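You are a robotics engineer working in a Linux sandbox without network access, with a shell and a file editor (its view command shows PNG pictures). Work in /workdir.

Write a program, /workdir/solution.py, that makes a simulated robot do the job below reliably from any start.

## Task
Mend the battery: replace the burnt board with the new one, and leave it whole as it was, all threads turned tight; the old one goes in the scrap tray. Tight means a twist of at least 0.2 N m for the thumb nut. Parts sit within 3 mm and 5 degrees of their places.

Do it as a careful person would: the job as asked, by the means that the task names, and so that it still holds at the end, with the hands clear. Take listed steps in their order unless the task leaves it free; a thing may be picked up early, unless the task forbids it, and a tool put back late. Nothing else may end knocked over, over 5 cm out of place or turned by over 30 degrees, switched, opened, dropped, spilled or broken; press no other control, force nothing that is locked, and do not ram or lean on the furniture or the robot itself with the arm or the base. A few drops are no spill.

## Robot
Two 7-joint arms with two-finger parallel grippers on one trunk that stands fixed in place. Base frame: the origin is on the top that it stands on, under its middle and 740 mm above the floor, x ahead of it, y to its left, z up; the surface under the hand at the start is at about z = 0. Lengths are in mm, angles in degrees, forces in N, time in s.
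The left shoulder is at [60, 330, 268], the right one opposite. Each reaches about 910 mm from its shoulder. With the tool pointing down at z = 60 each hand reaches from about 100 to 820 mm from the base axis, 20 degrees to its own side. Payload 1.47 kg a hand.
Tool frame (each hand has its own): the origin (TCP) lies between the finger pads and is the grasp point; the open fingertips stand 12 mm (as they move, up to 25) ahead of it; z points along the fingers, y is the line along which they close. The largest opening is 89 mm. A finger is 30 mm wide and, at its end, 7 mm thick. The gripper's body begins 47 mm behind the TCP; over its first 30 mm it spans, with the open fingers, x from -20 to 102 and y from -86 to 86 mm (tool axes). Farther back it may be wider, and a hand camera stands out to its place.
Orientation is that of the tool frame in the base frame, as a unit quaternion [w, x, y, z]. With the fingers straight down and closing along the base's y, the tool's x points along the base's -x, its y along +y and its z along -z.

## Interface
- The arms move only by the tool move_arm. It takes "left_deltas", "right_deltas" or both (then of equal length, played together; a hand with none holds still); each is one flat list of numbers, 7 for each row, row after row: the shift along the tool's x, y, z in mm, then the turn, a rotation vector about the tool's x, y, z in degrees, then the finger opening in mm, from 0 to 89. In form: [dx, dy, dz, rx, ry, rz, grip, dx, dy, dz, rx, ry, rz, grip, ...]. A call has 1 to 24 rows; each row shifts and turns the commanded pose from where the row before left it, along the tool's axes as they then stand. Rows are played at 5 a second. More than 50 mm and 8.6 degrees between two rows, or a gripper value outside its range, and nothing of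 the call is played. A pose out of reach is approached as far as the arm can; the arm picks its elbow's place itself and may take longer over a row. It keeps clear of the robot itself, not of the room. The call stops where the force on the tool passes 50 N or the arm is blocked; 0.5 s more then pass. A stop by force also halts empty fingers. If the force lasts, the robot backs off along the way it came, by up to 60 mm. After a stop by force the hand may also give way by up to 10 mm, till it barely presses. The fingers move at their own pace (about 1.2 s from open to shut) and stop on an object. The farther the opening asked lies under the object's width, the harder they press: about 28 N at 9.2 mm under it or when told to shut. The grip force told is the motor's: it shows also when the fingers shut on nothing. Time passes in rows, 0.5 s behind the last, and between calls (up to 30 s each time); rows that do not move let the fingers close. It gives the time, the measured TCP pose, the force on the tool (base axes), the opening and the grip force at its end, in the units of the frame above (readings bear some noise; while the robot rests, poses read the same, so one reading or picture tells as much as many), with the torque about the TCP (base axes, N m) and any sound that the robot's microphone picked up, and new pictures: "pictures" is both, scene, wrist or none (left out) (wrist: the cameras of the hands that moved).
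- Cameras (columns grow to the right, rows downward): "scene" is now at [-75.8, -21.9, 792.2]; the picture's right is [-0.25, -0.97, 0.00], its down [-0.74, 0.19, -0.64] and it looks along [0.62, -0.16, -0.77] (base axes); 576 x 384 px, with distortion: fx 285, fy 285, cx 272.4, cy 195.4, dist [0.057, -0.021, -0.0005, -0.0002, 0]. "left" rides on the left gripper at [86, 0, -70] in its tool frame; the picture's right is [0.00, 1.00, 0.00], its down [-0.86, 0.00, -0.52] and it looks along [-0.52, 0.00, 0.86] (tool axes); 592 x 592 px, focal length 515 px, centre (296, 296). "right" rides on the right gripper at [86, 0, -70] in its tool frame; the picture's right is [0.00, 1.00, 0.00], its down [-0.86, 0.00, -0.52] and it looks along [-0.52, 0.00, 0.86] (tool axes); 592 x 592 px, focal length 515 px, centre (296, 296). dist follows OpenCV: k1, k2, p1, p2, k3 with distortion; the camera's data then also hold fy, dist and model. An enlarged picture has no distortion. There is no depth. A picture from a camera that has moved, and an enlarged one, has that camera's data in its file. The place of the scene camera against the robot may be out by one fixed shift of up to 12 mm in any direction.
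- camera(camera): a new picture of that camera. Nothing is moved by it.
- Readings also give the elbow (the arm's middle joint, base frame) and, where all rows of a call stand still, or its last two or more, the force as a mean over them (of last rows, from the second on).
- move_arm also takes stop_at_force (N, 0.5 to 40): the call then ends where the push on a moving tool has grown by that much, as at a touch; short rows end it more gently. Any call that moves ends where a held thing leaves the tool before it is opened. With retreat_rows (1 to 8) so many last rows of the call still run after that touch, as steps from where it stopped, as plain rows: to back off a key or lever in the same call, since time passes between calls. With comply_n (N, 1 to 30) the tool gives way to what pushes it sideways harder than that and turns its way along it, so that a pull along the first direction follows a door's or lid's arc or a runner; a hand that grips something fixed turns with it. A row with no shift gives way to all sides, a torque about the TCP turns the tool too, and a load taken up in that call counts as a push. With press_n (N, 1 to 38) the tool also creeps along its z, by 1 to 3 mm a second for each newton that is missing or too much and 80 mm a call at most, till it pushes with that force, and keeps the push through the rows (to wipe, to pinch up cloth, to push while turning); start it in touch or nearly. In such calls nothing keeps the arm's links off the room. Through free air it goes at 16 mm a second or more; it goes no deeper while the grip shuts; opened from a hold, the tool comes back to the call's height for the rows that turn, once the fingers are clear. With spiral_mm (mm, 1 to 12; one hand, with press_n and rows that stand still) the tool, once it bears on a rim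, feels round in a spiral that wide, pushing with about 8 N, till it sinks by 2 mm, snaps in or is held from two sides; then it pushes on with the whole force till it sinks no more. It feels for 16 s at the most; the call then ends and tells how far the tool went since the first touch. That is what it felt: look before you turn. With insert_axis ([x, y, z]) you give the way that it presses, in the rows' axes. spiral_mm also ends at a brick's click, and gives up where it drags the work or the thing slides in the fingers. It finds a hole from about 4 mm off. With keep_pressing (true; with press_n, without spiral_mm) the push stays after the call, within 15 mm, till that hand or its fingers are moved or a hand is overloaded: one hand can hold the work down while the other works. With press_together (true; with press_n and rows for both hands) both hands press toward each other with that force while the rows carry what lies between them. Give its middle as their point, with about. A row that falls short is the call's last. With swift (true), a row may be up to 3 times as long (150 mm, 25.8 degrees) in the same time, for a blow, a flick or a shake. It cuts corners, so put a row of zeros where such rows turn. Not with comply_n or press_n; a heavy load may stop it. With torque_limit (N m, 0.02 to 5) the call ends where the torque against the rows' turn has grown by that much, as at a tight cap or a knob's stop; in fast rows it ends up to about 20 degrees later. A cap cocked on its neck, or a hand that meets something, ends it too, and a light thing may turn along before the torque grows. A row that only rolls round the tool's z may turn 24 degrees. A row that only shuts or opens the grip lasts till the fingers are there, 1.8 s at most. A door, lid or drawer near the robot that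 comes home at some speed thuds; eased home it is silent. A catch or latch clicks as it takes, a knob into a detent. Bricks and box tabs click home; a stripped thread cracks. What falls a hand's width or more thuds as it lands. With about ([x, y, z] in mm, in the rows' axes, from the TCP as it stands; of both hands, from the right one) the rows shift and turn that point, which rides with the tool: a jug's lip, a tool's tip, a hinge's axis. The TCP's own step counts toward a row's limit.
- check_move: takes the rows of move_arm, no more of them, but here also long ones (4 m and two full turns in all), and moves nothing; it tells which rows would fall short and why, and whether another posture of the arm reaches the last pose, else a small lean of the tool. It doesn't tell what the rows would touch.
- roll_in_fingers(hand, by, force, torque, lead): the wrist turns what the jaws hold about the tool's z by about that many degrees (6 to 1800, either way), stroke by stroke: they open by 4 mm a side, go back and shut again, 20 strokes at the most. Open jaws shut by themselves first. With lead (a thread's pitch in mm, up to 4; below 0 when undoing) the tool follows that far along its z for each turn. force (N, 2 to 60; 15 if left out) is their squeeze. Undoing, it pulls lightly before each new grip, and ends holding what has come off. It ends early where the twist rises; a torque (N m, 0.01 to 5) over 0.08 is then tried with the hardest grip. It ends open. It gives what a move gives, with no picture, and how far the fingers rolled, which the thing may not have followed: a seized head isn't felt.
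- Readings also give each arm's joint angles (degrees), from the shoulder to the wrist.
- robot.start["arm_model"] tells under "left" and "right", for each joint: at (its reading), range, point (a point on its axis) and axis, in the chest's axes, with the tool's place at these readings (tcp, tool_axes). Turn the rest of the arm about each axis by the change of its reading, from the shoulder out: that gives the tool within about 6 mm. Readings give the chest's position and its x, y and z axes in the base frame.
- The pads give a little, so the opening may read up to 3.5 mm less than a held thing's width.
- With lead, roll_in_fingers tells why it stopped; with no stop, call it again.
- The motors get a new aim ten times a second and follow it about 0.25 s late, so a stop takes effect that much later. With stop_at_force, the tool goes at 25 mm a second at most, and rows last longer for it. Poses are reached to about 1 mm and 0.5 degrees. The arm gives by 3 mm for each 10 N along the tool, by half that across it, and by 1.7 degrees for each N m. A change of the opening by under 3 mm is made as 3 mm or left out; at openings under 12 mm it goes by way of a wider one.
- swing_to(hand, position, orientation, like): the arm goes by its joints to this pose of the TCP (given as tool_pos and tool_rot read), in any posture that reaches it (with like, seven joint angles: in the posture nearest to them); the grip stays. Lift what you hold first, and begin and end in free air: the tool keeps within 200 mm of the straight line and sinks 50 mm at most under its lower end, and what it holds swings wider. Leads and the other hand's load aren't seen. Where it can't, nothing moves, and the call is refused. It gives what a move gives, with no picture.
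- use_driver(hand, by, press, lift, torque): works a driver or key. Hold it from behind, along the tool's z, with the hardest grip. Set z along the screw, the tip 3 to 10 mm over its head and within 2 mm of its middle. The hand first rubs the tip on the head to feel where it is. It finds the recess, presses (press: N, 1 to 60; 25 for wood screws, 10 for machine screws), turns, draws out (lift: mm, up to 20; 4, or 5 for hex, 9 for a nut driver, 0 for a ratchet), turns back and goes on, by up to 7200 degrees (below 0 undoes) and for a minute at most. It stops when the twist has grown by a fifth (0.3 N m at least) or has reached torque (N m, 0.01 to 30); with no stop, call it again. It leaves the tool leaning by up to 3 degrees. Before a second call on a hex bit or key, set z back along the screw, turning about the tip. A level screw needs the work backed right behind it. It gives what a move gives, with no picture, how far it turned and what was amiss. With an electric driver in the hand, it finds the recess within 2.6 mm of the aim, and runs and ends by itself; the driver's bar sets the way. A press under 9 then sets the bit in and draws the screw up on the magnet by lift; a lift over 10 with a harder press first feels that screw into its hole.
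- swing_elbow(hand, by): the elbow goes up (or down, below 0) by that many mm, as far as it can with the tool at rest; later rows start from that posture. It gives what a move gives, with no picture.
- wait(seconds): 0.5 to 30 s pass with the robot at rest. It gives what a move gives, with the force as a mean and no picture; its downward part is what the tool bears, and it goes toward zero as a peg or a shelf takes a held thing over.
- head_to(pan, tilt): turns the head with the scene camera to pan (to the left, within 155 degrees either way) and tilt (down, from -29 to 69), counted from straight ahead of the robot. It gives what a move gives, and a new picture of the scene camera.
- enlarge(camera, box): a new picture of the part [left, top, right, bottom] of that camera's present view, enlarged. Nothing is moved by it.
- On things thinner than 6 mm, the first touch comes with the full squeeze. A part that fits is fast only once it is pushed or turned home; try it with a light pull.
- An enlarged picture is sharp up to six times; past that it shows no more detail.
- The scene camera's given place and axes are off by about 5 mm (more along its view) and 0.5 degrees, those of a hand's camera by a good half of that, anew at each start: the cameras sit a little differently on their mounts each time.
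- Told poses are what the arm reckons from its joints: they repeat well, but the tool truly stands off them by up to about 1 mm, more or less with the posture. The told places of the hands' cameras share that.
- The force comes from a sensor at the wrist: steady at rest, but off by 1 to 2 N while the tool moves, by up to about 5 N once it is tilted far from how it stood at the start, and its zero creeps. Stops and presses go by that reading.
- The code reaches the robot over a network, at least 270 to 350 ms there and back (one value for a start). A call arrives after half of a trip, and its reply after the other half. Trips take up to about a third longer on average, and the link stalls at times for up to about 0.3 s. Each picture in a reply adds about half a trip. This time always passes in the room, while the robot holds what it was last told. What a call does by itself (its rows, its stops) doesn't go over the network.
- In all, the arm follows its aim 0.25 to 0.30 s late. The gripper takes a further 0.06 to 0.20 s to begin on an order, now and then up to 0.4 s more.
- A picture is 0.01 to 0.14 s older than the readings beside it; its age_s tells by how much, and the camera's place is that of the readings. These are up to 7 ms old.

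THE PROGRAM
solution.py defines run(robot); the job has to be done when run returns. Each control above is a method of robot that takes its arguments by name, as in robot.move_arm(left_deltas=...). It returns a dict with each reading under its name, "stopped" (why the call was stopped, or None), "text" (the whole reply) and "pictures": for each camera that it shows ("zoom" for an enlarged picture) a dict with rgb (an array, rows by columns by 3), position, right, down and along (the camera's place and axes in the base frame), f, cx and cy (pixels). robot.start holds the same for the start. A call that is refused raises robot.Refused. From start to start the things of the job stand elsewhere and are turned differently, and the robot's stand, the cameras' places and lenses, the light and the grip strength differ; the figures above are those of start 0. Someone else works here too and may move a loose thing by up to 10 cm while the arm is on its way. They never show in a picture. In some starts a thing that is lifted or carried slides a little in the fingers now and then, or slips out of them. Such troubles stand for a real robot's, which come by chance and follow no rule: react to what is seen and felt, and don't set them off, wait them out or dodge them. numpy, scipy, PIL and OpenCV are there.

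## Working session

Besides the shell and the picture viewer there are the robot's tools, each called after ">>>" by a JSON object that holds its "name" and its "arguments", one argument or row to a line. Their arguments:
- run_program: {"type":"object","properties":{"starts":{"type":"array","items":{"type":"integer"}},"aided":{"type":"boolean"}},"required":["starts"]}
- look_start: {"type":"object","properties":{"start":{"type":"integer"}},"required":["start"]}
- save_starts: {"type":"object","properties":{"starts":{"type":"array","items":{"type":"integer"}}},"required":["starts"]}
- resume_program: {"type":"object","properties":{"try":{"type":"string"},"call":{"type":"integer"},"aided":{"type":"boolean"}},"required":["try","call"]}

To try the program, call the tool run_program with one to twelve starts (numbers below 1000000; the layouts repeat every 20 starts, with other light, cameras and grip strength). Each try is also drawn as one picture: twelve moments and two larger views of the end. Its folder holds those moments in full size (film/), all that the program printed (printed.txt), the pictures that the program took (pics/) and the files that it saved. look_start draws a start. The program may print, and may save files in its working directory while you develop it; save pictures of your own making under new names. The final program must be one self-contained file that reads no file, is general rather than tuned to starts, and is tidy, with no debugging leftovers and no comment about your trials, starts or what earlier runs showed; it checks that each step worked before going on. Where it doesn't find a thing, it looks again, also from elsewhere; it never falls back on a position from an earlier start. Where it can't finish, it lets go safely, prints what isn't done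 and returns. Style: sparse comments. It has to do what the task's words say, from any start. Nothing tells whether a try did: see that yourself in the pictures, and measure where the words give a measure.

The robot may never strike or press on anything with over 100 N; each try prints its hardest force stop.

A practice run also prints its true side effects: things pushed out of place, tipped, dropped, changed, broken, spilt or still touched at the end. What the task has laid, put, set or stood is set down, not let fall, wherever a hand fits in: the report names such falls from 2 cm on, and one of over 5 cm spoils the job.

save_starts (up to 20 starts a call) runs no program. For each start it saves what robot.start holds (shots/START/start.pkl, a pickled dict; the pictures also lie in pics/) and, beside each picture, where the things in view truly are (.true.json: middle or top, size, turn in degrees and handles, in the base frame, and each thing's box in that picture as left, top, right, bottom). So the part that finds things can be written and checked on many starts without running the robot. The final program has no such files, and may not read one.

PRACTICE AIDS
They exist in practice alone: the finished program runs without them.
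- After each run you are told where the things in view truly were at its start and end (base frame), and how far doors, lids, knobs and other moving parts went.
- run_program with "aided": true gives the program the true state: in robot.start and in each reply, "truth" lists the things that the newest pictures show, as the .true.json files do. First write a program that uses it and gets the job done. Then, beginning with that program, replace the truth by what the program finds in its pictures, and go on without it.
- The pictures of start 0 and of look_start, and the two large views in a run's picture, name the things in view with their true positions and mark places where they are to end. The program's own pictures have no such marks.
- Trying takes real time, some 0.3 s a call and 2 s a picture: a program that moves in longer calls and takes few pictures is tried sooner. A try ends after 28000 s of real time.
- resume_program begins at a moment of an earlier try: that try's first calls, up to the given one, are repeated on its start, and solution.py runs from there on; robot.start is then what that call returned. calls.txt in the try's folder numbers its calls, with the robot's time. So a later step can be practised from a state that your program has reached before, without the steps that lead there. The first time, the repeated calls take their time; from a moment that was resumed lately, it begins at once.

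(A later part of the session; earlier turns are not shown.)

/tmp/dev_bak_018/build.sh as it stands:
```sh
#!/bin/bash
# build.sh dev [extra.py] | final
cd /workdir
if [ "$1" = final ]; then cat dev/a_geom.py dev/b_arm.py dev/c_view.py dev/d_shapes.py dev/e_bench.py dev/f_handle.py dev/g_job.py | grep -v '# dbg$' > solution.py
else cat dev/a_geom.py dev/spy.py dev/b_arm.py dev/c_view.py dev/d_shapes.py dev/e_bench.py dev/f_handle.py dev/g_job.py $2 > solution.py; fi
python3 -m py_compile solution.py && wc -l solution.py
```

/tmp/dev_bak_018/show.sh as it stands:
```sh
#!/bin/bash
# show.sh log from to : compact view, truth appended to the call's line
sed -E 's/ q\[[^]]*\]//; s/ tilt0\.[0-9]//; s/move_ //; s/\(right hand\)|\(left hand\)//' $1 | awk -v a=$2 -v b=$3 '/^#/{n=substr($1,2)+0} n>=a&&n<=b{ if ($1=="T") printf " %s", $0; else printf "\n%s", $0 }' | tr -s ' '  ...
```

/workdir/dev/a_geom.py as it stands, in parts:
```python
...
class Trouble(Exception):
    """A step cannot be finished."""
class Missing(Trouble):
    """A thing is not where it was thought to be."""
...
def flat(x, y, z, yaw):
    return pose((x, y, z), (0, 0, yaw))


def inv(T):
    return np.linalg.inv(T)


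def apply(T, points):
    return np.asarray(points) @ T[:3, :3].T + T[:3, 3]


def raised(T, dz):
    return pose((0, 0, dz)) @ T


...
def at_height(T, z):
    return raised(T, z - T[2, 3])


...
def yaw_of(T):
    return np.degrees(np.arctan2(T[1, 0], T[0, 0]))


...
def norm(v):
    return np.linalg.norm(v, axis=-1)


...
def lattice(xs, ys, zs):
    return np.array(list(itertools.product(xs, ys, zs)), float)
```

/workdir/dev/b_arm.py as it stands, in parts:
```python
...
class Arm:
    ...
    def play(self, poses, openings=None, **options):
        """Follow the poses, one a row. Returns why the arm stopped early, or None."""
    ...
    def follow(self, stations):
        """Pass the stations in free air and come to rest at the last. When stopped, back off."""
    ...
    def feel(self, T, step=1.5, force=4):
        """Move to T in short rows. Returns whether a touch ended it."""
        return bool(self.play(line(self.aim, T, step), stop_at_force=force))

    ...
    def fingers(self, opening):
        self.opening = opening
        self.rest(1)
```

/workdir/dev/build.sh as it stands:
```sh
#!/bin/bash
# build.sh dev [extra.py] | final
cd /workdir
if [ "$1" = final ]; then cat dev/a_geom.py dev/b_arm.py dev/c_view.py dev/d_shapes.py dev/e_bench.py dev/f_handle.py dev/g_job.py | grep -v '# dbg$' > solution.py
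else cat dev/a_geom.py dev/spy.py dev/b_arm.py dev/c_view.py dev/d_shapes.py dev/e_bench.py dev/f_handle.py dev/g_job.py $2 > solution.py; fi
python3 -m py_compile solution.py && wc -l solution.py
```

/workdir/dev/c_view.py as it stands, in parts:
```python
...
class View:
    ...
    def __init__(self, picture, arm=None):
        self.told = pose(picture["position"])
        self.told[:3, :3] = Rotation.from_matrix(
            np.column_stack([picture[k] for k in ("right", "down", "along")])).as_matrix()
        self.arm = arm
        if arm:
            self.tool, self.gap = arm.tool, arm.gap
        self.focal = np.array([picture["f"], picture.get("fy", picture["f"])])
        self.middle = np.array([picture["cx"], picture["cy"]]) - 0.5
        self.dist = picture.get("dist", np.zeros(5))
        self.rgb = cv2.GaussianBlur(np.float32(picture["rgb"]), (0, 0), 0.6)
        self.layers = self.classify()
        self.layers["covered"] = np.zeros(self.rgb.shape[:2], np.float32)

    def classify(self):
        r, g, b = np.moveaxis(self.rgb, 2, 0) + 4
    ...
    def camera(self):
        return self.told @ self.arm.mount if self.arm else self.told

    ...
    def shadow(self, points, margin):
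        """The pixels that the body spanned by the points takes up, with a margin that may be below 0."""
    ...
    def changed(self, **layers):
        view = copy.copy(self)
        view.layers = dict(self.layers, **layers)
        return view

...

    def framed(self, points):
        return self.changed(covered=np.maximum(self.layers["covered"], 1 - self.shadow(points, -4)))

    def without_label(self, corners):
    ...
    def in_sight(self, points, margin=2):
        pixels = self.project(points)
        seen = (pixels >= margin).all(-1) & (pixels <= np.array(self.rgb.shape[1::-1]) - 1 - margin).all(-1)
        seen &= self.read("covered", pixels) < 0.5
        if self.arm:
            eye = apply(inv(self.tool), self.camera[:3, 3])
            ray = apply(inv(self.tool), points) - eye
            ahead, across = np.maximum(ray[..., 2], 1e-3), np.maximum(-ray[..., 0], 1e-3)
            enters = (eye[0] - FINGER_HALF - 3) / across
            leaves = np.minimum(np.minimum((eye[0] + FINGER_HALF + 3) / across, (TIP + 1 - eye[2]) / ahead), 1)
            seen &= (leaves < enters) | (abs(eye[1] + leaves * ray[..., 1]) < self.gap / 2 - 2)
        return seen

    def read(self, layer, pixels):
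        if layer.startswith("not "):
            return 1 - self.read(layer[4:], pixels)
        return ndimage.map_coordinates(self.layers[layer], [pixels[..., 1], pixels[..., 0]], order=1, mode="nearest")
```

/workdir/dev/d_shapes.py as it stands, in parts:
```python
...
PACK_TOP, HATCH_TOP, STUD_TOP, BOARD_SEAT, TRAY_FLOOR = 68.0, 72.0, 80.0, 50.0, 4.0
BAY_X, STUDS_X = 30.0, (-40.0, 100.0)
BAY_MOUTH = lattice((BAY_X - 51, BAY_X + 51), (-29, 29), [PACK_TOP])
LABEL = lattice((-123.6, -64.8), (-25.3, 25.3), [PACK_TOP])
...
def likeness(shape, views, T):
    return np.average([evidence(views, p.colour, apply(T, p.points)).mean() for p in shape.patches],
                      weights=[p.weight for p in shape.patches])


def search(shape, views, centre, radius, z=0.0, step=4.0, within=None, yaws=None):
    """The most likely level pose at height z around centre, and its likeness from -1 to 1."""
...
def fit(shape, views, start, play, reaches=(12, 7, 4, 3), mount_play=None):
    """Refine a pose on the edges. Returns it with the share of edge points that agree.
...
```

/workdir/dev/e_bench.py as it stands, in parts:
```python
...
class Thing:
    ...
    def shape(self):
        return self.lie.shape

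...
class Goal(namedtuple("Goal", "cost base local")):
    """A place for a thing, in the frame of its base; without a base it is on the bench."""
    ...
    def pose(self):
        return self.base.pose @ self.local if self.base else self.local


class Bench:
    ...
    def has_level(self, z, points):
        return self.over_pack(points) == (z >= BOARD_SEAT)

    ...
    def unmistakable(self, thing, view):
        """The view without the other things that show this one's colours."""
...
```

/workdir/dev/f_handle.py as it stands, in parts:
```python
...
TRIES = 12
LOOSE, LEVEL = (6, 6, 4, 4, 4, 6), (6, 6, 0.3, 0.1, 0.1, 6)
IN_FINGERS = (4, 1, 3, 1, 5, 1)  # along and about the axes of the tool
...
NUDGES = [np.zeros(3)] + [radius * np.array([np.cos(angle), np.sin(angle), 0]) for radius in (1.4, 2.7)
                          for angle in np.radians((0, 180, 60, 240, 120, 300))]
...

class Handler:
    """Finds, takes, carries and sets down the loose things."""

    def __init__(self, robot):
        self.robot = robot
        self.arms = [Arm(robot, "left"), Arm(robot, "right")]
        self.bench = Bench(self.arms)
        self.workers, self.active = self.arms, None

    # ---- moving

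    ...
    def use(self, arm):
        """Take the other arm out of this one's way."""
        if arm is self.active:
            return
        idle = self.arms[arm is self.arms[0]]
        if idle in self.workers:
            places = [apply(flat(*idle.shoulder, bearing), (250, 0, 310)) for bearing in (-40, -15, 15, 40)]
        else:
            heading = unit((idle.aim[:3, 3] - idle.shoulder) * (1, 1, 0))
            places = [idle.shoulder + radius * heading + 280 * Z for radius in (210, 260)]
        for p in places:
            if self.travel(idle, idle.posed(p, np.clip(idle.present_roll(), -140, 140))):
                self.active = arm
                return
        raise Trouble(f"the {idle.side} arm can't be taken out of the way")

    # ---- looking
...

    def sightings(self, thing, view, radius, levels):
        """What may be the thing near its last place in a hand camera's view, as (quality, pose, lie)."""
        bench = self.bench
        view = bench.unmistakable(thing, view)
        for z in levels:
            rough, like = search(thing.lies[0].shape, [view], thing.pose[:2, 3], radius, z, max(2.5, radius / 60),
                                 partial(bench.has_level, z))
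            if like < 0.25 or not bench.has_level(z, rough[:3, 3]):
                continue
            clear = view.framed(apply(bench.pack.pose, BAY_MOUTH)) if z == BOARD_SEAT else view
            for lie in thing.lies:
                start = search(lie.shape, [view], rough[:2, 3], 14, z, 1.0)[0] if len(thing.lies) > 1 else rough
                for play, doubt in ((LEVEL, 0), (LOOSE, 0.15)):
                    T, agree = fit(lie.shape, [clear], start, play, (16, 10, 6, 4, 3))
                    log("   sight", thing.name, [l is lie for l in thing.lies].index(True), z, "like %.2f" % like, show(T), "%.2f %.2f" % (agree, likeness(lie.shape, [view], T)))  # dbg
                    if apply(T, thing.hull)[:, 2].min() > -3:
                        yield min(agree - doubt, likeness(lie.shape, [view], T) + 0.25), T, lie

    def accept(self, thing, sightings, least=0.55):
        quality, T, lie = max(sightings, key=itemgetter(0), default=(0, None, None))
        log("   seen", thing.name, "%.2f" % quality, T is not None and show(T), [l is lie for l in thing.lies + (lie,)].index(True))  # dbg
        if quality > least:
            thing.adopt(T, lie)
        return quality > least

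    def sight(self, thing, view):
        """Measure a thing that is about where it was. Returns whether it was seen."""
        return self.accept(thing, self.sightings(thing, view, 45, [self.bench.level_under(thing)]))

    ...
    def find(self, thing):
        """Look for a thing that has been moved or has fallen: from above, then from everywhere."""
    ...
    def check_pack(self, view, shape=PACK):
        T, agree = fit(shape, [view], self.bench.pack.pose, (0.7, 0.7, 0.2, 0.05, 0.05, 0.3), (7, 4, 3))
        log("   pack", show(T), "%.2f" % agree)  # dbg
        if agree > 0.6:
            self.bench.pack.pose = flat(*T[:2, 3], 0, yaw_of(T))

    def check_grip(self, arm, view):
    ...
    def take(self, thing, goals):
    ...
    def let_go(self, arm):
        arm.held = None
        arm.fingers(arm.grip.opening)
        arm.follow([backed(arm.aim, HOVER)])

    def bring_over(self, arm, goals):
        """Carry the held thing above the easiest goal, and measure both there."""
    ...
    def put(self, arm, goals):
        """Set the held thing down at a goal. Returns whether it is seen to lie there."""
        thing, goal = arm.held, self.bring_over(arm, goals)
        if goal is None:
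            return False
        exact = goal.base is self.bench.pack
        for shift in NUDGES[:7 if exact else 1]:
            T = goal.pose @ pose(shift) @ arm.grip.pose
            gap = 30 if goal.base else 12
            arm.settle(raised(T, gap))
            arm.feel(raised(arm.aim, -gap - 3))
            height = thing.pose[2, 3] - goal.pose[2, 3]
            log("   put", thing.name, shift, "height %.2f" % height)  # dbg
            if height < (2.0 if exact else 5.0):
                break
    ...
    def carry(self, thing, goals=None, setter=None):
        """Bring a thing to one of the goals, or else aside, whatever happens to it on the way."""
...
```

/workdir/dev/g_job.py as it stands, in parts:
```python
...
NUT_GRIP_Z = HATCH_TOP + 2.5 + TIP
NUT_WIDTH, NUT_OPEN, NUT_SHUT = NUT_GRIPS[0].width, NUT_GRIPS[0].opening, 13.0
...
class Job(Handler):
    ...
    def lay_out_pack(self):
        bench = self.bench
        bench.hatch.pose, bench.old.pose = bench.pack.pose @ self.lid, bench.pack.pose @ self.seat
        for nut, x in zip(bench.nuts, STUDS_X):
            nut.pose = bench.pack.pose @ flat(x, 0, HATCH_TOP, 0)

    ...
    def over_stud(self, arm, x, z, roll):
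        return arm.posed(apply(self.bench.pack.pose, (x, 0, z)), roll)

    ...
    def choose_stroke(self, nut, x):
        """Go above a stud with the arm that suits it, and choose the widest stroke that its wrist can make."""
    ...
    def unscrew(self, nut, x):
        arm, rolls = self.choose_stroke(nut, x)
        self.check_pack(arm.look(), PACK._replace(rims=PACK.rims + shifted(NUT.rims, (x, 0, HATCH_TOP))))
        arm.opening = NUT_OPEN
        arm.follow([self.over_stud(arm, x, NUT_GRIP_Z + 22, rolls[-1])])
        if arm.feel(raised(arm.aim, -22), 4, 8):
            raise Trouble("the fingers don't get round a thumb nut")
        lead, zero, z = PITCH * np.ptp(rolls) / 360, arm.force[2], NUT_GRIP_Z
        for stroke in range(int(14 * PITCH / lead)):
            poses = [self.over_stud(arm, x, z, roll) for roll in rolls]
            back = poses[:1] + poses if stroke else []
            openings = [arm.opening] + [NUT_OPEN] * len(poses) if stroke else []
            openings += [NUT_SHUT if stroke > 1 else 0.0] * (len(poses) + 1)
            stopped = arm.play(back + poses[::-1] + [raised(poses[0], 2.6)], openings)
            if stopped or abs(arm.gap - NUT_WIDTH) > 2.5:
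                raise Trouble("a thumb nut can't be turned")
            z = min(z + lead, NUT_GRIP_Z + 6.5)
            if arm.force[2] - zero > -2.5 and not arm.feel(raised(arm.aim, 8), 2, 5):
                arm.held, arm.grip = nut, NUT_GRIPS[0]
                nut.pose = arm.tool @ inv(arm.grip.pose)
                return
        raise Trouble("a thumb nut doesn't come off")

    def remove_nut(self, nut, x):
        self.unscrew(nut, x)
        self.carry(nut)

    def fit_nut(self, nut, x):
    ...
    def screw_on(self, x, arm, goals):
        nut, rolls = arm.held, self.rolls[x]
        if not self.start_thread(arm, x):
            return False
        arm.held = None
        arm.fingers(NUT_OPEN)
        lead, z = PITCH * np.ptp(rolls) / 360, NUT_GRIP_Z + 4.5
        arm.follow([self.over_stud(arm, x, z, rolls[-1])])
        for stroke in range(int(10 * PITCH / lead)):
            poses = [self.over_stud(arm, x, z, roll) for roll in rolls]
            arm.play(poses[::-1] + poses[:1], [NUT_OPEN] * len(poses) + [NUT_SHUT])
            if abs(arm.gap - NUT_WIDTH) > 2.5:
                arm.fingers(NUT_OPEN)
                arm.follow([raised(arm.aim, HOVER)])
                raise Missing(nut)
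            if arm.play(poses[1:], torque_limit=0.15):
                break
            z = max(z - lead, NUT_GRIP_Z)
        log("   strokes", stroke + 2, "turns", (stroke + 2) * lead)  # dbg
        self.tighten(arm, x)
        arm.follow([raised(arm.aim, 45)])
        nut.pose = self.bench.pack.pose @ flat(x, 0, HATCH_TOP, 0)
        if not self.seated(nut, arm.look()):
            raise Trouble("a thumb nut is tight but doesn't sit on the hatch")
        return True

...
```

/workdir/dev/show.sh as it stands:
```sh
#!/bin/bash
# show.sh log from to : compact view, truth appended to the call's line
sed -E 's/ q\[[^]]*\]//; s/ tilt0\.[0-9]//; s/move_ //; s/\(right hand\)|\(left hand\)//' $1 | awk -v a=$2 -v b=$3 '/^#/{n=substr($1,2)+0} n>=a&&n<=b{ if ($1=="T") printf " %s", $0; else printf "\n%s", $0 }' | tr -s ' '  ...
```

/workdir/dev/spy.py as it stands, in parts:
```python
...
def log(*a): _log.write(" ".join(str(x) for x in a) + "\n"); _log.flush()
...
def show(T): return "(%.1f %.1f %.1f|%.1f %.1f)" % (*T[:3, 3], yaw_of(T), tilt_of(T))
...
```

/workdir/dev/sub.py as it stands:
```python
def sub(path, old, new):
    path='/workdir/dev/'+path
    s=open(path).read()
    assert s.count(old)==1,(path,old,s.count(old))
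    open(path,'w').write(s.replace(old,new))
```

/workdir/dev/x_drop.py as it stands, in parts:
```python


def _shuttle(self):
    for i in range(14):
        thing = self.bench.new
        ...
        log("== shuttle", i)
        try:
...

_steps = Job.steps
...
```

```bash
cd /workdir; rm dev/x_drop.py
dev/build.sh dev; dev/show.sh runs/018_start4/log.txt 166 216 210 | cut -c1-230; echo; dev/show.sh runs/018_start5/log.txt 110 120 230
```

```text
1483 solution.py

#166 L t397 n2 g17.0 p[264.3,-19.9,113.3] yaw-179.6 tilt34.6 F[0.0,0.1,-0.5] Mz0.01 gap30.1/28 T (newboa,[260,-20,87],-90,1)
#167 L {'stop_at_force': 4} t403 n22 g17.0 p[264.2,-20.0,84.2] yaw-179.7 tilt34.6 F[0.1,0.3,0.9] Mz0.04 gap30.1/28 stopped in row 22 : TOUCH T (newboa,[260,-20,58],-90,1)
 put new board [0. 0. 0.] height 1.07
#168 L t404 n1 g36.0 p[264.3,-18.9,84.0] yaw-179.7 tilt34.6 F[-0.1,-0.1,0.0] Mz0.00 gap36.0/0 T (newboa,[260,-20,58],-90,0)
#169 L t405 n3 g36.0 p[304.1,-19.4,141.8] yaw-179.7 tilt34.6 F[0.0,-0.2,-0.2] Mz-0.02 gap36.0/0 
#170 L t407 n1 g60.0 p[303.9,-19.4,141.6] yaw-179.7 tilt34.6 F[0.3,0.0,-0.1] Mz0.00 gap60.1/0 
#171 L {'pictures': 'wrist'} t408 n1 g60.0 p[303.9,-19.4,141.6] yaw-179.7 tilt34.6 F[0.1,0.1,-0.2] Mz0.01 gap60.1/0 
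 sight new board 50.0 like 0.63 (258.9 -19.2 50.6|-89.7 0.0) 0.88
 sight new board 50.0 like 0.63 (259.0 -19.0 50.8|-89.7 1.7) 0.88
 seen new board 0.88 (258.9 -19.2 50.6|-89.7 0.0)
 pack (259.1 10.7 0.3|-89.8 0.0) 0.86
== fit the hatch
 way hatch right 1.1 grip 180/0 (259.2 -19.3 68.0|-89.8 0.0) rolls -110 -33 stretch 554 303 z 153
#172 check L ok
#173 L t413 n16 g60.0 p[250.2,170.1,578.2] yaw-167.5 F[0.2,0.2,0.1] Mz0.01 gap60.1/0 
#174 check R ok
#175 R t419 n24 g60.0 p[319.2,185.5,188.6] yaw173.2 F[0.2,0.1,0.3] Mz0.00 gap60.1/0 
#176 R t421 n6 g60.0 p[280.6,259.7,97.4] yaw179.9 F[-0.1,0.2,-0.3] Mz0.01 gap60.1/0 
#177 R {'pictures': 'wrist'} t422 n1 g60.0 p[280.6,259.7,97.8] yaw179.9 F[-0.4,0.3,-0.4] Mz0.01 gap60.1/0 
 sight hatch 0.0 like 0.92 (279.2 261.0 -0.3|-0.0 0.0) 1.00
 sight hatch 0.0 like 0.92 (279.3 261.0 -0.4|-0.0 0.1) 1.00
 seen hatch 1.00 (279.2 261.0 -0.3|-0.0 0.0)
#178 R t424 n2 g28.0 p[280.3,259.6,63.4] yaw179.9 F[0.3,0.2,-0.1] Mz0.00 gap27.9/0 
#179 R t425 n2 g28.0 p[279.0,262.0,66.6] yaw179.9 F[0.1,0.2,-0.2] Mz0.00 gap27.9/0 
#180 R t426 n2 g28.0 p[279.6,260.5,66.6] yaw-179.8 F[0.3,0.0,-0.7] Mz0.01 gap27.9/0 
#181 R t428 n2 g28.0 p[279.0,261.0,66.3] yaw-179.9 F[0.2,0.4,-0.1] Mz0.01 gap27.9/0 
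#182 R {'stop_at_force': 8} t430 n9 g28.0 p[278.9,261.0,29.2] yaw-179.9 F[0.5,0.2,-0.1] Mz0.00 gap27.9/0 
#183 R t432 n1 g0.0 p[279.1,261.0,30.2] yaw-179.9 F[0.3,0.3,-0.1] Mz-0.01 gap12.1/28 
#184 R {'stop_at_force': 12} t434 n5 g0.0 p[279.2,260.6,49.8] yaw-179.9 F[-0.4,0.1,-1.2] Mz0.00 gap12.1/28 T (service,[279,261,30],0,0)
#185 R t435 n2 g0.0 p[278.9,260.9,84.9] yaw-179.9 F[-0.2,-0.1,-1.2] Mz0.01 gap12.1/28 T (service,[279,262,65],0,0)
#186 check R ok
#187 R t440 n18 g0.0 p[260.1,-19.9,167.0] yaw90.3 F[-0.3,0.1,-1.3] Mz0.01 gap12.1/28 T (service,[260,-19,147],-90,0)
#188 R {'pictures': 'wrist'} t441 n1 g0.0 p[260.0,-19.6,167.0] yaw90.4 F[-0.3,0.2,-1.1] Mz0.01 gap12.1/28 
 in hand hatch [-0.15 -0.12 -0.21] [ 0.01 -0.38 -0.1 ] 0.94 1 (260.1 -19.8 136.3|-89.7 0.2)
 pack (259.1 10.7 0.0|-89.8 0.0) 0.00
#189 R t443 n2 g0.0 p[260.4,-20.2,128.0] yaw90.4 F[0.2,-0.1,-1.0] Mz0.00 gap12.1/28 T (service,[260,-20,108],-90,0)
#190 R t444 n2 g0.0 p[259.0,-18.3,128.6] yaw90.4 F[0.2,0.2,-0.9] Mz0.01 gap12.1/28 T (service,[259,-18,108],-90,0)
#191 R t445 n2 g0.0 p[259.1,-19.5,128.4] yaw90.4 F[0.0,0.3,-0.8] Mz0.01 gap12.1/28 T (service,[259,-19,108],-90,0)
#192 R t447 n2 g0.0 p[258.9,-18.7,129.0] yaw89.8 F[-0.2,-0.2,-1.3] Mz0.00 gap12.1/28 T (service,[259,-18,109],-90,0)
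#193 R {'stop_at_force': 4} t450 n22 g0.0 p[258.9,-19.2,110.1] yaw89.8 F[0.0,-0.9,-0.9] Mz0.02 gap12.1/28 stopped in row 15 : TOUCH T (service,[259,-19,90],-90,0)
 put hatch [0. 0. 0.] height 11.39
#194 R t452 n2 g0.0 p[259.8,-20.3,129.1] yaw90.4 F[-0.1,0.1,-1.0] Mz0.00 gap12.1/28 T (service,[260,-20,109],-90,0)
#195 R {'pictures': 'wrist'} t453 n1 g0.0 p[259.7,-20.3,128.9] yaw90.4 F[-0.1,-0.1,-1.0] Mz0.00 gap12.1/28 
 in hand hatch [ 0.31 -0.34 -0.28] [ 0.2 -0. -0.05] 0.94 1 (260.2 -20.4 97.9|-89.7 0.2)
#196 R t454 n2 g0.0 p[260.0,-21.3,129.7] yaw90.4 F[0.0,0.2,-1.0] Mz0.01 gap12.1/28 T (service,[260,-21,109],-90,0)
#197 R t456 n2 g0.0 p[258.1,-20.2,128.8] yaw90.5 F[-0.1,0.1,-1.4] Mz0.01 gap12.1/28 T (service,[258,-20,109],-90,1)
#198 R t457 n2 g0.0 p[258.8,-21.1,129.1] yaw90.4 F[-0.5,0.2,-1.0] Mz0.01 gap12.1/28 T (service,[259,-21,109],-90,0)
#199 R {'stop_at_force': 4} t462 n22 g0.0 p[259.1,-21.2,104.0] yaw90.1 F[1.2,-0.2,-1.3] Mz-0.09 gap12.1/28 stopped in row 19 : TOUCH T (service,[259,-21,84],-90,0)
 put hatch [1.4 0. 0. ] height 5.02
#200 R t463 n2 g0.0 p[259.3,-21.6,129.4] yaw90.3 F[0.2,0.2,-0.8] Mz0.00 gap12.1/28 T (service,[259,-21,109],-90,0)
#201 R {'pictures': 'wrist'} t464 n1 g0.0 p[259.4,-21.6,129.2] yaw90.3 F[0.0,0.0,-0.6] Mz0.00 gap12.1/28 
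 in hand hatch [-0.05 0.33 0.46] [-0.01 0.06 -0.04] 0.93 1 (259.7 -21.8 98.7|-89.9 0.3)
#202 R t466 n2 g0.0 p[258.9,-18.2,128.7] yaw90.3 F[-0.3,-0.1,-0.9] Mz0.01 gap12.1/28 T (service,[259,-18,109],-90,0)
#203 R t467 n2 g0.0 p[259.3,-18.3,128.5] yaw90.3 F[-0.3,0.0,-1.0] Mz0.01 gap12.1/28 T (service,[260,-18,109],-90,0)
#204 R t468 n2 g0.0 p[259.3,-18.3,128.5] yaw90.3 F[-0.1,0.0,-0.8] Mz0.01 gap12.1/28 T (service,[260,-18,108],-90,0)
#205 R t470 n2 g0.0 p[258.5,-17.3,128.5] yaw90.3 F[0.0,-0.1,-1.0] Mz0.00 gap12.1/28 T (service,[259,-17,108],-90,0)
#206 R {'stop_at_force': 4} t473 n22 g0.0 p[258.7,-18.0,110.8] yaw90.8 F[-0.5,-0.4,0.5] Mz0.00 gap12.1/28 stopped in row 15 : TOUCH T (service,[259,-17,91],-89,0)
 put hatch [-1.4 0. 0. ] height 12.28
#207 R t475 n2 g0.0 p[259.0,-19.2,128.3] yaw90.8 F[-0.1,-0.1,-0.9] Mz0.01 gap12.1/28 T (service,[259,-19,108],-89,0)
#208 R {'pictures': 'wrist'} t476 n1 g0.0 p[259.0,-19.2,128.0] yaw90.3 F[0.1,-0.2,-0.9] Mz0.01 gap12.1/28 T (service,[259,-19,108],-90,0)
 in hand hatch [ 0.01 -0.13 0.02] [ 0.26 -0.06 -0.04] 0.97 1 (259.4 -19.3 97.5|-89.9 0.2)
#209 R t477 n2 g0.0 p[260.4,-21.3,128.6] yaw90.3 F[0.1,-0.2,-0.9] Mz0.01 gap12.1/28 T (service,[261,-21,108],-90,1)
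#210 R t478 n2 g0.0 p[259.7,-20.3,128.0] yaw90.3 F[0.3,-0.1,-0.5] Mz0.01 gap12.1/28 T (service,[260,-20,108],-90,0)
#211 R t480 n2 g0.0 p[260.0,-19.2,128.7] yaw90.8 F[0.1,0.1,-0.9] Mz0.02 gap12.1/28 T (service,[260,-19,109],-89,1)
#212 R t481 n2 g0.0 p[260.1,-20.2,128.5] yaw90.3 F[0.0,0.4,-1.1] Mz0.01 gap12.1/28 T (service,[260,-20,108],-90,0)
#213 R {'stop_at_force': 4} t486 n22 g0.0 p[260.0,-19.7,98.8] yaw90.3 F[0.0,-0.4,0.6] Mz-0.02 gap12.1/29 stopped in row 22 : TOUCH T (service,[260,-19,79],-90,0)
 put hatch [0.7 1.21 0. ] height 0.30
#214 R t488 n1 g28.0 p[260.0,-19.7,98.8] yaw90.3 F[0.1,0.2,-0.2] Mz0.01 gap27.9/0 
#215 R t489 n3 g28.0 p[259.4,-20.0,168.7] yaw90.3 F[0.1,0.0,-0.1] Mz0.00 gap27.9/0 
#216 R t491 n1 g60.0 p[259.5,-19.9,168.9] yaw90.3 F[0.0,-0.2,-0.2] Mz0.00 gap60.1/0 


#110 check R ok
#111 R t292 n11 g6.0 p[801.7,-108.1,93.7] yaw-7.1 tilt35.0 F[-0.1,0.1,-0.7] Mz0.01 gap18.0/28 T (burntb,[808,-109,69],-7,0)
#112 R {'pictures': 'wrist'} t294 n1 g6.0 p[801.6,-108.1,93.9] yaw-7.1 tilt35.0 F[-0.2,0.1,-0.7] Mz0.01 gap18.0/28 
 in hand burnt board [0.16 0.2 0.97] [-0.14 0.92 -0.19] 0.81 1 (807.2 -108.6 62.2|-7.3 1.0)
 sight scrap tray 0.0 like 0.56 (874.6 -125.1 -0.0|150.8 0.0) 0.99
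 sight scrap tray 0.0 like 0.56 (874.7 -125.1 -0.1|150.8 0.2) 0.99
 seen scrap tray 0.83 (874.7 -125.1 -0.1|150.8 0.2)
#113 R t296 n3 g6.0 p[855.9,-118.0,65.0] yaw-9.2 tilt36.0 F[0.1,0.0,-0.7] Mz0.03 gap18.0/28 T (burntb,[863,-120,40],-9,1)
#114 R t297 n2 g6.0 p[855.1,-117.9,65.2] yaw-9.3 tilt36.0 F[0.4,-0.2,-0.9] Mz0.03 gap18.0/28 T (burntb,[862,-119,41],-9,1)
#115 R t298 n2 g6.0 p[856.3,-116.5,66.6] yaw-9.4 tilt36.1 F[0.0,0.1,-0.7] Mz0.01 gap18.0/28 T (burntb,[863,-118,36],-9,3)
#116 R t300 n2 g6.0 p[854.9,-116.9,65.0] yaw-9.4 tilt36.1 F[0.0,0.1,-0.9] Mz0.00 gap18.0/28 T (burntb,[862,-118,35],-9,3)
#117 R {'stop_at_force': 4} t304 n22 g6.0 p[854.6,-116.3,42.0] yaw-8.9 tilt36.5 F[-0.3,-0.1,0.8] Mz0.02 gap18.0/28 stopped in row 18 : TOUCH T (burntb,[862,-118,12],-9,0)
 put burnt board [0. 0. 0.] height 6.53
#118 R t306 n2 g6.0 p[855.0,-117.6,65.4] yaw-9.3 tilt35.7 F[0.1,0.3,-0.8] Mz0.01 gap18.0/28 T (burntb,[862,-119,35],-9,1)
#119 R {'pictures': 'wrist'} t307 n1 g6.0 p[855.0,-117.6,65.3] yaw-9.4 tilt35.7 F[0.2,0.1,-0.8] Mz0.02 gap18.0/28 
 in hand burnt board [-0.1 0.17 -5.72] [-0.34 1.3 0.03] 0.81 1 (860.9 -118.1 28.0|-9.4 1.5)
#120 R t308 n2 g6.0 p[855.5,-117.3,105.5] yaw-9.4 tilt35.7 F[-0.3,0.4,-0.9] Mz-0.02 gap18.0/28 T (burntb,[862,-119,75],-9,1)
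```

```bash
cd /workdir/dev; python3 - <<'E'
from sub import sub
f='c_view.py'
sub(f,'''        self.layers["covered"] = np.zeros(self.rgb.shape[:2], np.float32)
''','''        self.layers["covered"] = np.zeros(self.rgb.shape[:2], np.float32)
        self.layers["roof"] = np.full(self.rgb.shape[:2], -1000, np.float32)
''')
sub(f,'''    def framed(self, points):
        return self.changed(covered=np.maximum(self.layers["covered"], 1 - self.shadow(points, -4)))
''','''    def under(self, roof, opening):
        """This view without what lies beneath a level roof, unless it shows through the opening."""
        hides = self.shadow(roof, 4) > self.shadow(opening, -4)
        return self.changed(roof=np.where(hides, roof[0, 2] - 4, self.layers["roof"]))
''')
sub(f,'''        seen &= self.read("covered", pixels) < 0.5
''','''        seen &= (self.read("covered", pixels) < 0.5) & (self.read("roof", pixels) < points[..., 2])
''')
f='d_shapes.py'
sub(f,'BAY_MOUTH =','PACK_ROOF = lattice((-130, 130), (-45, 45), [PACK_TOP])\nBAY_MOUTH =')
f='f_handle.py'
s=open(f).read()
a=s.index('    def sightings('); b=s.index('    def accept')
s=s[:a]+'''    def sightings(self, thing, view, radius, levels):
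        """What may be the thing near its last place in a hand camera's view, as (quality, pose, lie)."""
        bench, found, places = self.bench, [], []
        view = bench.unmistakable(thing, view)
        clear = view.under(apply(bench.pack.pose, PACK_ROOF), apply(bench.pack.pose, BAY_MOUTH))

        def measure(lie, start, play, doubt):
            T, agree = fit(lie.shape, [clear], start, play, (16, 10, 6, 4, 3))
            log("   sight", thing.name, [l is lie for l in thing.lies].index(True), show(start), show(T), "%.2f %.2f" % (agree, likeness(lie.shape, [view], T)))  # dbg
            if apply(T, thing.hull)[:, 2].min() > -3:
                found.append((min(agree - doubt, likeness(lie.shape, [view], T) + 0.25), T, lie))

        for z in levels:
            rough, like = search(thing.lies[0].shape, [view], thing.pose[:2, 3], radius, z, max(2.5, radius / 60),
                                 partial(bench.has_level, z))
            if like > 0.25 and bench.has_level(z, rough[:3, 3]):
                places.append(rough)
        for rough, lie in itertools.product(places, thing.lies):
            if len(thing.lies) > 1:
                rough, _ = search(lie.shape, [view], rough[:2, 3], 14, rough[2, 3], 1.0)
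            measure(lie, rough, LEVEL, 0)
            measure(lie, rough, LOOSE, 0.15)
        if len(thing.lies) == 1 and not any(quality > 0.75 for quality, _, _ in found):
            for start in [thing.pose] + [T for rough in places for T in askew(thing, rough, view)]:
                measure(thing.lie, start, ASKEW, 0.1)
        return found

'''+s[b:]
open(f,'w').write(s)
sub(f,'''LOOSE, LEVEL = (6, 6, 4, 4, 4, 6), (6, 6, 0.3, 0.1, 0.1, 6)''','''LEVEL, LOOSE, ASKEW = (6, 6, 0.3, 0.1, 0.1, 6), (6, 6, 4, 4, 4, 6), (10, 10, 10, 12, 12, 10)''')
sub(f,'''class Handler:''','''def askew(thing, T, view):
    """Poses with one edge propped up that take about the same place in the view as the level pose T."""
    ray = view.camera[:3, 3] - T[:3, 3]
    for (axis, arm), angle in itertools.product(((X, thing.half[1]), (Y, thing.half[0])), (12, -12, 25, -25, 42, -42)):
        rise = arm * abs(np.sin(np.radians(angle)))
        yield pose(ray * rise / ray[2]) @ T @ pose(turn=axis * angle)


class Handler:''')
# per-arm pack pose
sub(f,'''        self.workers, self.active = self.arms, None
''','''        self.workers, self.active = self.arms, None
        self.pack_by_arm = {}  # each arm reckons the pack's place a little differently
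''')
sub(f,'''                self.active = arm
                return
''','''                self.active = arm
                self.bench.pack.pose = self.pack_by_arm.get(arm, self.bench.pack.pose)
                return
''')
sub(f,'''            self.bench.pack.pose = flat(*T[:2, 3], 0, yaw_of(T))
''','''            self.adopt_pack(view.arm, T)

    def adopt_pack(self, arm, T):
        self.bench.pack.pose = self.pack_by_arm[arm] = flat(*T[:2, 3], 0, yaw_of(T))
''')
sub(f,"for shift in NUDGES[:7 if exact else 1]:","for shift in NUDGES[:1] + NUDGES[:7 if exact else 1]:")
f='g_job.py'
sub(f,'''        pack.pose = flat(*T[:2, 3], 0, yaw_of(T))
        self.lay_out_pack()''','''        self.adopt_pack(arm, T)
        self.lay_out_pack()''')
sub(f,'''            if stopped or abs(arm.gap - NUT_WIDTH) > 2.5:
                raise Trouble("a thumb nut can't be turned")
''','''            if stopped or abs(arm.gap - NUT_WIDTH) > 2.5:
                arm.fingers(NUT_OPEN)
                raise Missing(nut)
''')
sub(f,'''            raise Trouble("the fingers don't get round a thumb nut")
''','''            raise Missing(nut)
''')
sub(f,'''        self.unscrew(nut, x)
        self.carry(nut)
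''','''        for _ in range(4):
            try:
                self.unscrew(nut, x)
                break
            except Missing:
                self.find(nut)
                if not self.on_stud(nut, x):
                    break
        else:
            raise Trouble("a thumb nut can't be turned")
        self.carry(nut)

    def on_stud(self, nut, x):
        return not nut.fallen and norm((apply(inv(self.bench.pack.pose), nut.pose[:3, 3]) - x * X)[:2]) < 4
''')
E
cat > x_tilt.py <<'E'


def _set_askew(self, thing, base, local, z):
    """test of the recovery: set a thing down badly on purpose, let the real code find it"""
    goals = [Goal(0, base, at_height(local, z))]
    way = self.take(thing, goals); arm = way.arm
    g = self.bring_over(arm, goals)
    arm.follow([raised(g.pose @ arm.grip.pose, 14)])
    arm.feel(raised(arm.aim, -20))
    self.let_go(arm)
    log("== askew", thing.name)
    self.find(thing)

def _undo(self):
    for nut, x in zip(self.bench.nuts, STUDS_X):
        arm, rolls = self.choose_stroke(nut, x)
        arm.opening = NUT_OPEN
        r = rolls[-1] - 40
        arm.follow([self.over_stud(arm, x, NUT_GRIP_Z + 22, r)]); arm.feel(raised(arm.aim, -22), 4, 8)
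        zero, tw = arm.twist, []; arm.fingers(0.0)
        for roll in r - np.arange(2, 50, 2):
            arm.play([self.over_stud(arm, x, NUT_GRIP_Z, roll)]); tw.append(arm.twist - zero)
        log("   undo", np.array(tw))
        arm.fingers(NUT_OPEN); arm.follow([raised(arm.aim, 60)])

_steps = Job.steps
def _new(self):
    s, b = _steps(self), self.bench
    A = lambda *a: ("test", partial(_set_askew, self, *a))
    return (s[:4] + [A(b.hatch, b.pack, flat(BAY_X + 5, 14, 0, 4), 80)] + s[4:5] + [A(b.old, b.pack, flat(BAY_X, 12, 0, 0), 68)] + s[5:6]
            + [A(b.new, b.pack, flat(BAY_X + 16, 0, 0, 0), 68)] + s[6:] + [("undo", partial(_undo, self))])
Job.steps = _new
E
cd ..; dev/build.sh dev dev/x_tilt.py
```

```text
1554 solution.py
```

>>> {"name": "run_program", "arguments": {
  "starts": [10,7],
  "aided": true
}}

```text
start 10: the program ran to its end; ended at 934 s after 467 calls; force stops 1, the hardest at 50 N; side effects: none; picture: runs/020_start10/film.png
truly, at the start (base frame, mm): new board middle [271.0, -40.0, 8.0], turned -142.0 degrees; service hatch middle [570.0, -40.0, 79.0], turned 0.0 degrees; thumb nut middle [500.0, -40.0, 79.0], turned 0.0 degrees; thumb nut middle [640.0, -40.0, 79.0], turned 0.0 degrees; scrap top [872.0, -102.0, 4.0], turned -4.0 degrees; scooter pack middle [540.0, -40.0, 44.0], turned 0.0 degrees; leaflet middle [563.0, 204.0, 133.0], turned 14.0 degrees
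truly, at the end (base frame, mm): new board middle [571.0, -39.0, 58.0], turned 0.0 degrees; service hatch middle [571.0, -39.0, 79.0], turned 0.0 degrees; thumb nut middle [501.0, -39.0, 80.0], turned -104.0 degrees; thumb nut middle [641.0, -39.0, 79.0], turned -142.0 degrees; scrap top [872.0, -102.0, 4.0], turned -4.0 degrees; scooter pack middle [541.0, -39.0, 44.0], turned 0.0 degrees; leaflet middle [563.0, 204.0, 133.0], turned 14.0 degrees; scrap tray middle [872.0, -102.0, 15.0], turned -4.0 degrees
The new board is in, the pack is closed with both nuts tight, and the burnt board is in the tray.

start 7: the program ran to its end; ended at 356 s after 139 calls; force stops 0; side effects: none; picture: runs/020_start7/film.png
truly, at the start (base frame, mm): new board middle [197.0, 135.0, 8.0], turned 133.0 degrees; service hatch middle [260.0, -120.0, 79.0], turned -90.0 degrees; thumb nut middle [260.0, -50.0, 79.0], turned -90.0 degrees; thumb nut middle [260.0, -190.0, 79.0], turned -90.0 degrees; scrap top [214.0, -356.0, 4.0], turned -96.0 degrees; leaflet middle [509.0, -139.0, 133.0], turned -82.0 degrees; scooter pack middle [260.0, -90.0, 44.0], turned -90.0 degrees; scrap tray middle [214.0, -356.0, 15.0], turned -96.0 degrees
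truly, at the end (base frame, mm): new board middle [197.0, 135.0, 8.0], turned 133.0 degrees; service hatch middle [352.0, -108.0, 21.0], turned -87.0 degrees; thumb nut middle [359.0, 120.0, 8.0], turned 159.0 degrees; thumb nut middle [140.0, -119.0, 8.0], turned -88.0 degrees; burnt board middle [260.0, -120.0, 58.0], turned -90.0 degrees; scrap top [214.0, -356.0, 4.0], turned -96.0 degrees; scooter pack middle [260.0, -90.0, 44.0], turned -90.0 degrees; leaflet middle [509.0, -139.0, 133.0], turned -82.0 degrees; scrap tray middle [214.0, -356.0, 15.0], turned -96.0 degrees
Stopped: no hand can bring the hatch to its place. Not done: take off the hatch; test; put the burnt board in the scrap tray; test; fit the new board; fit the hatch; screw a thumb nut on tight; screw a thumb nut on tight; check the closed pack; undo.
```

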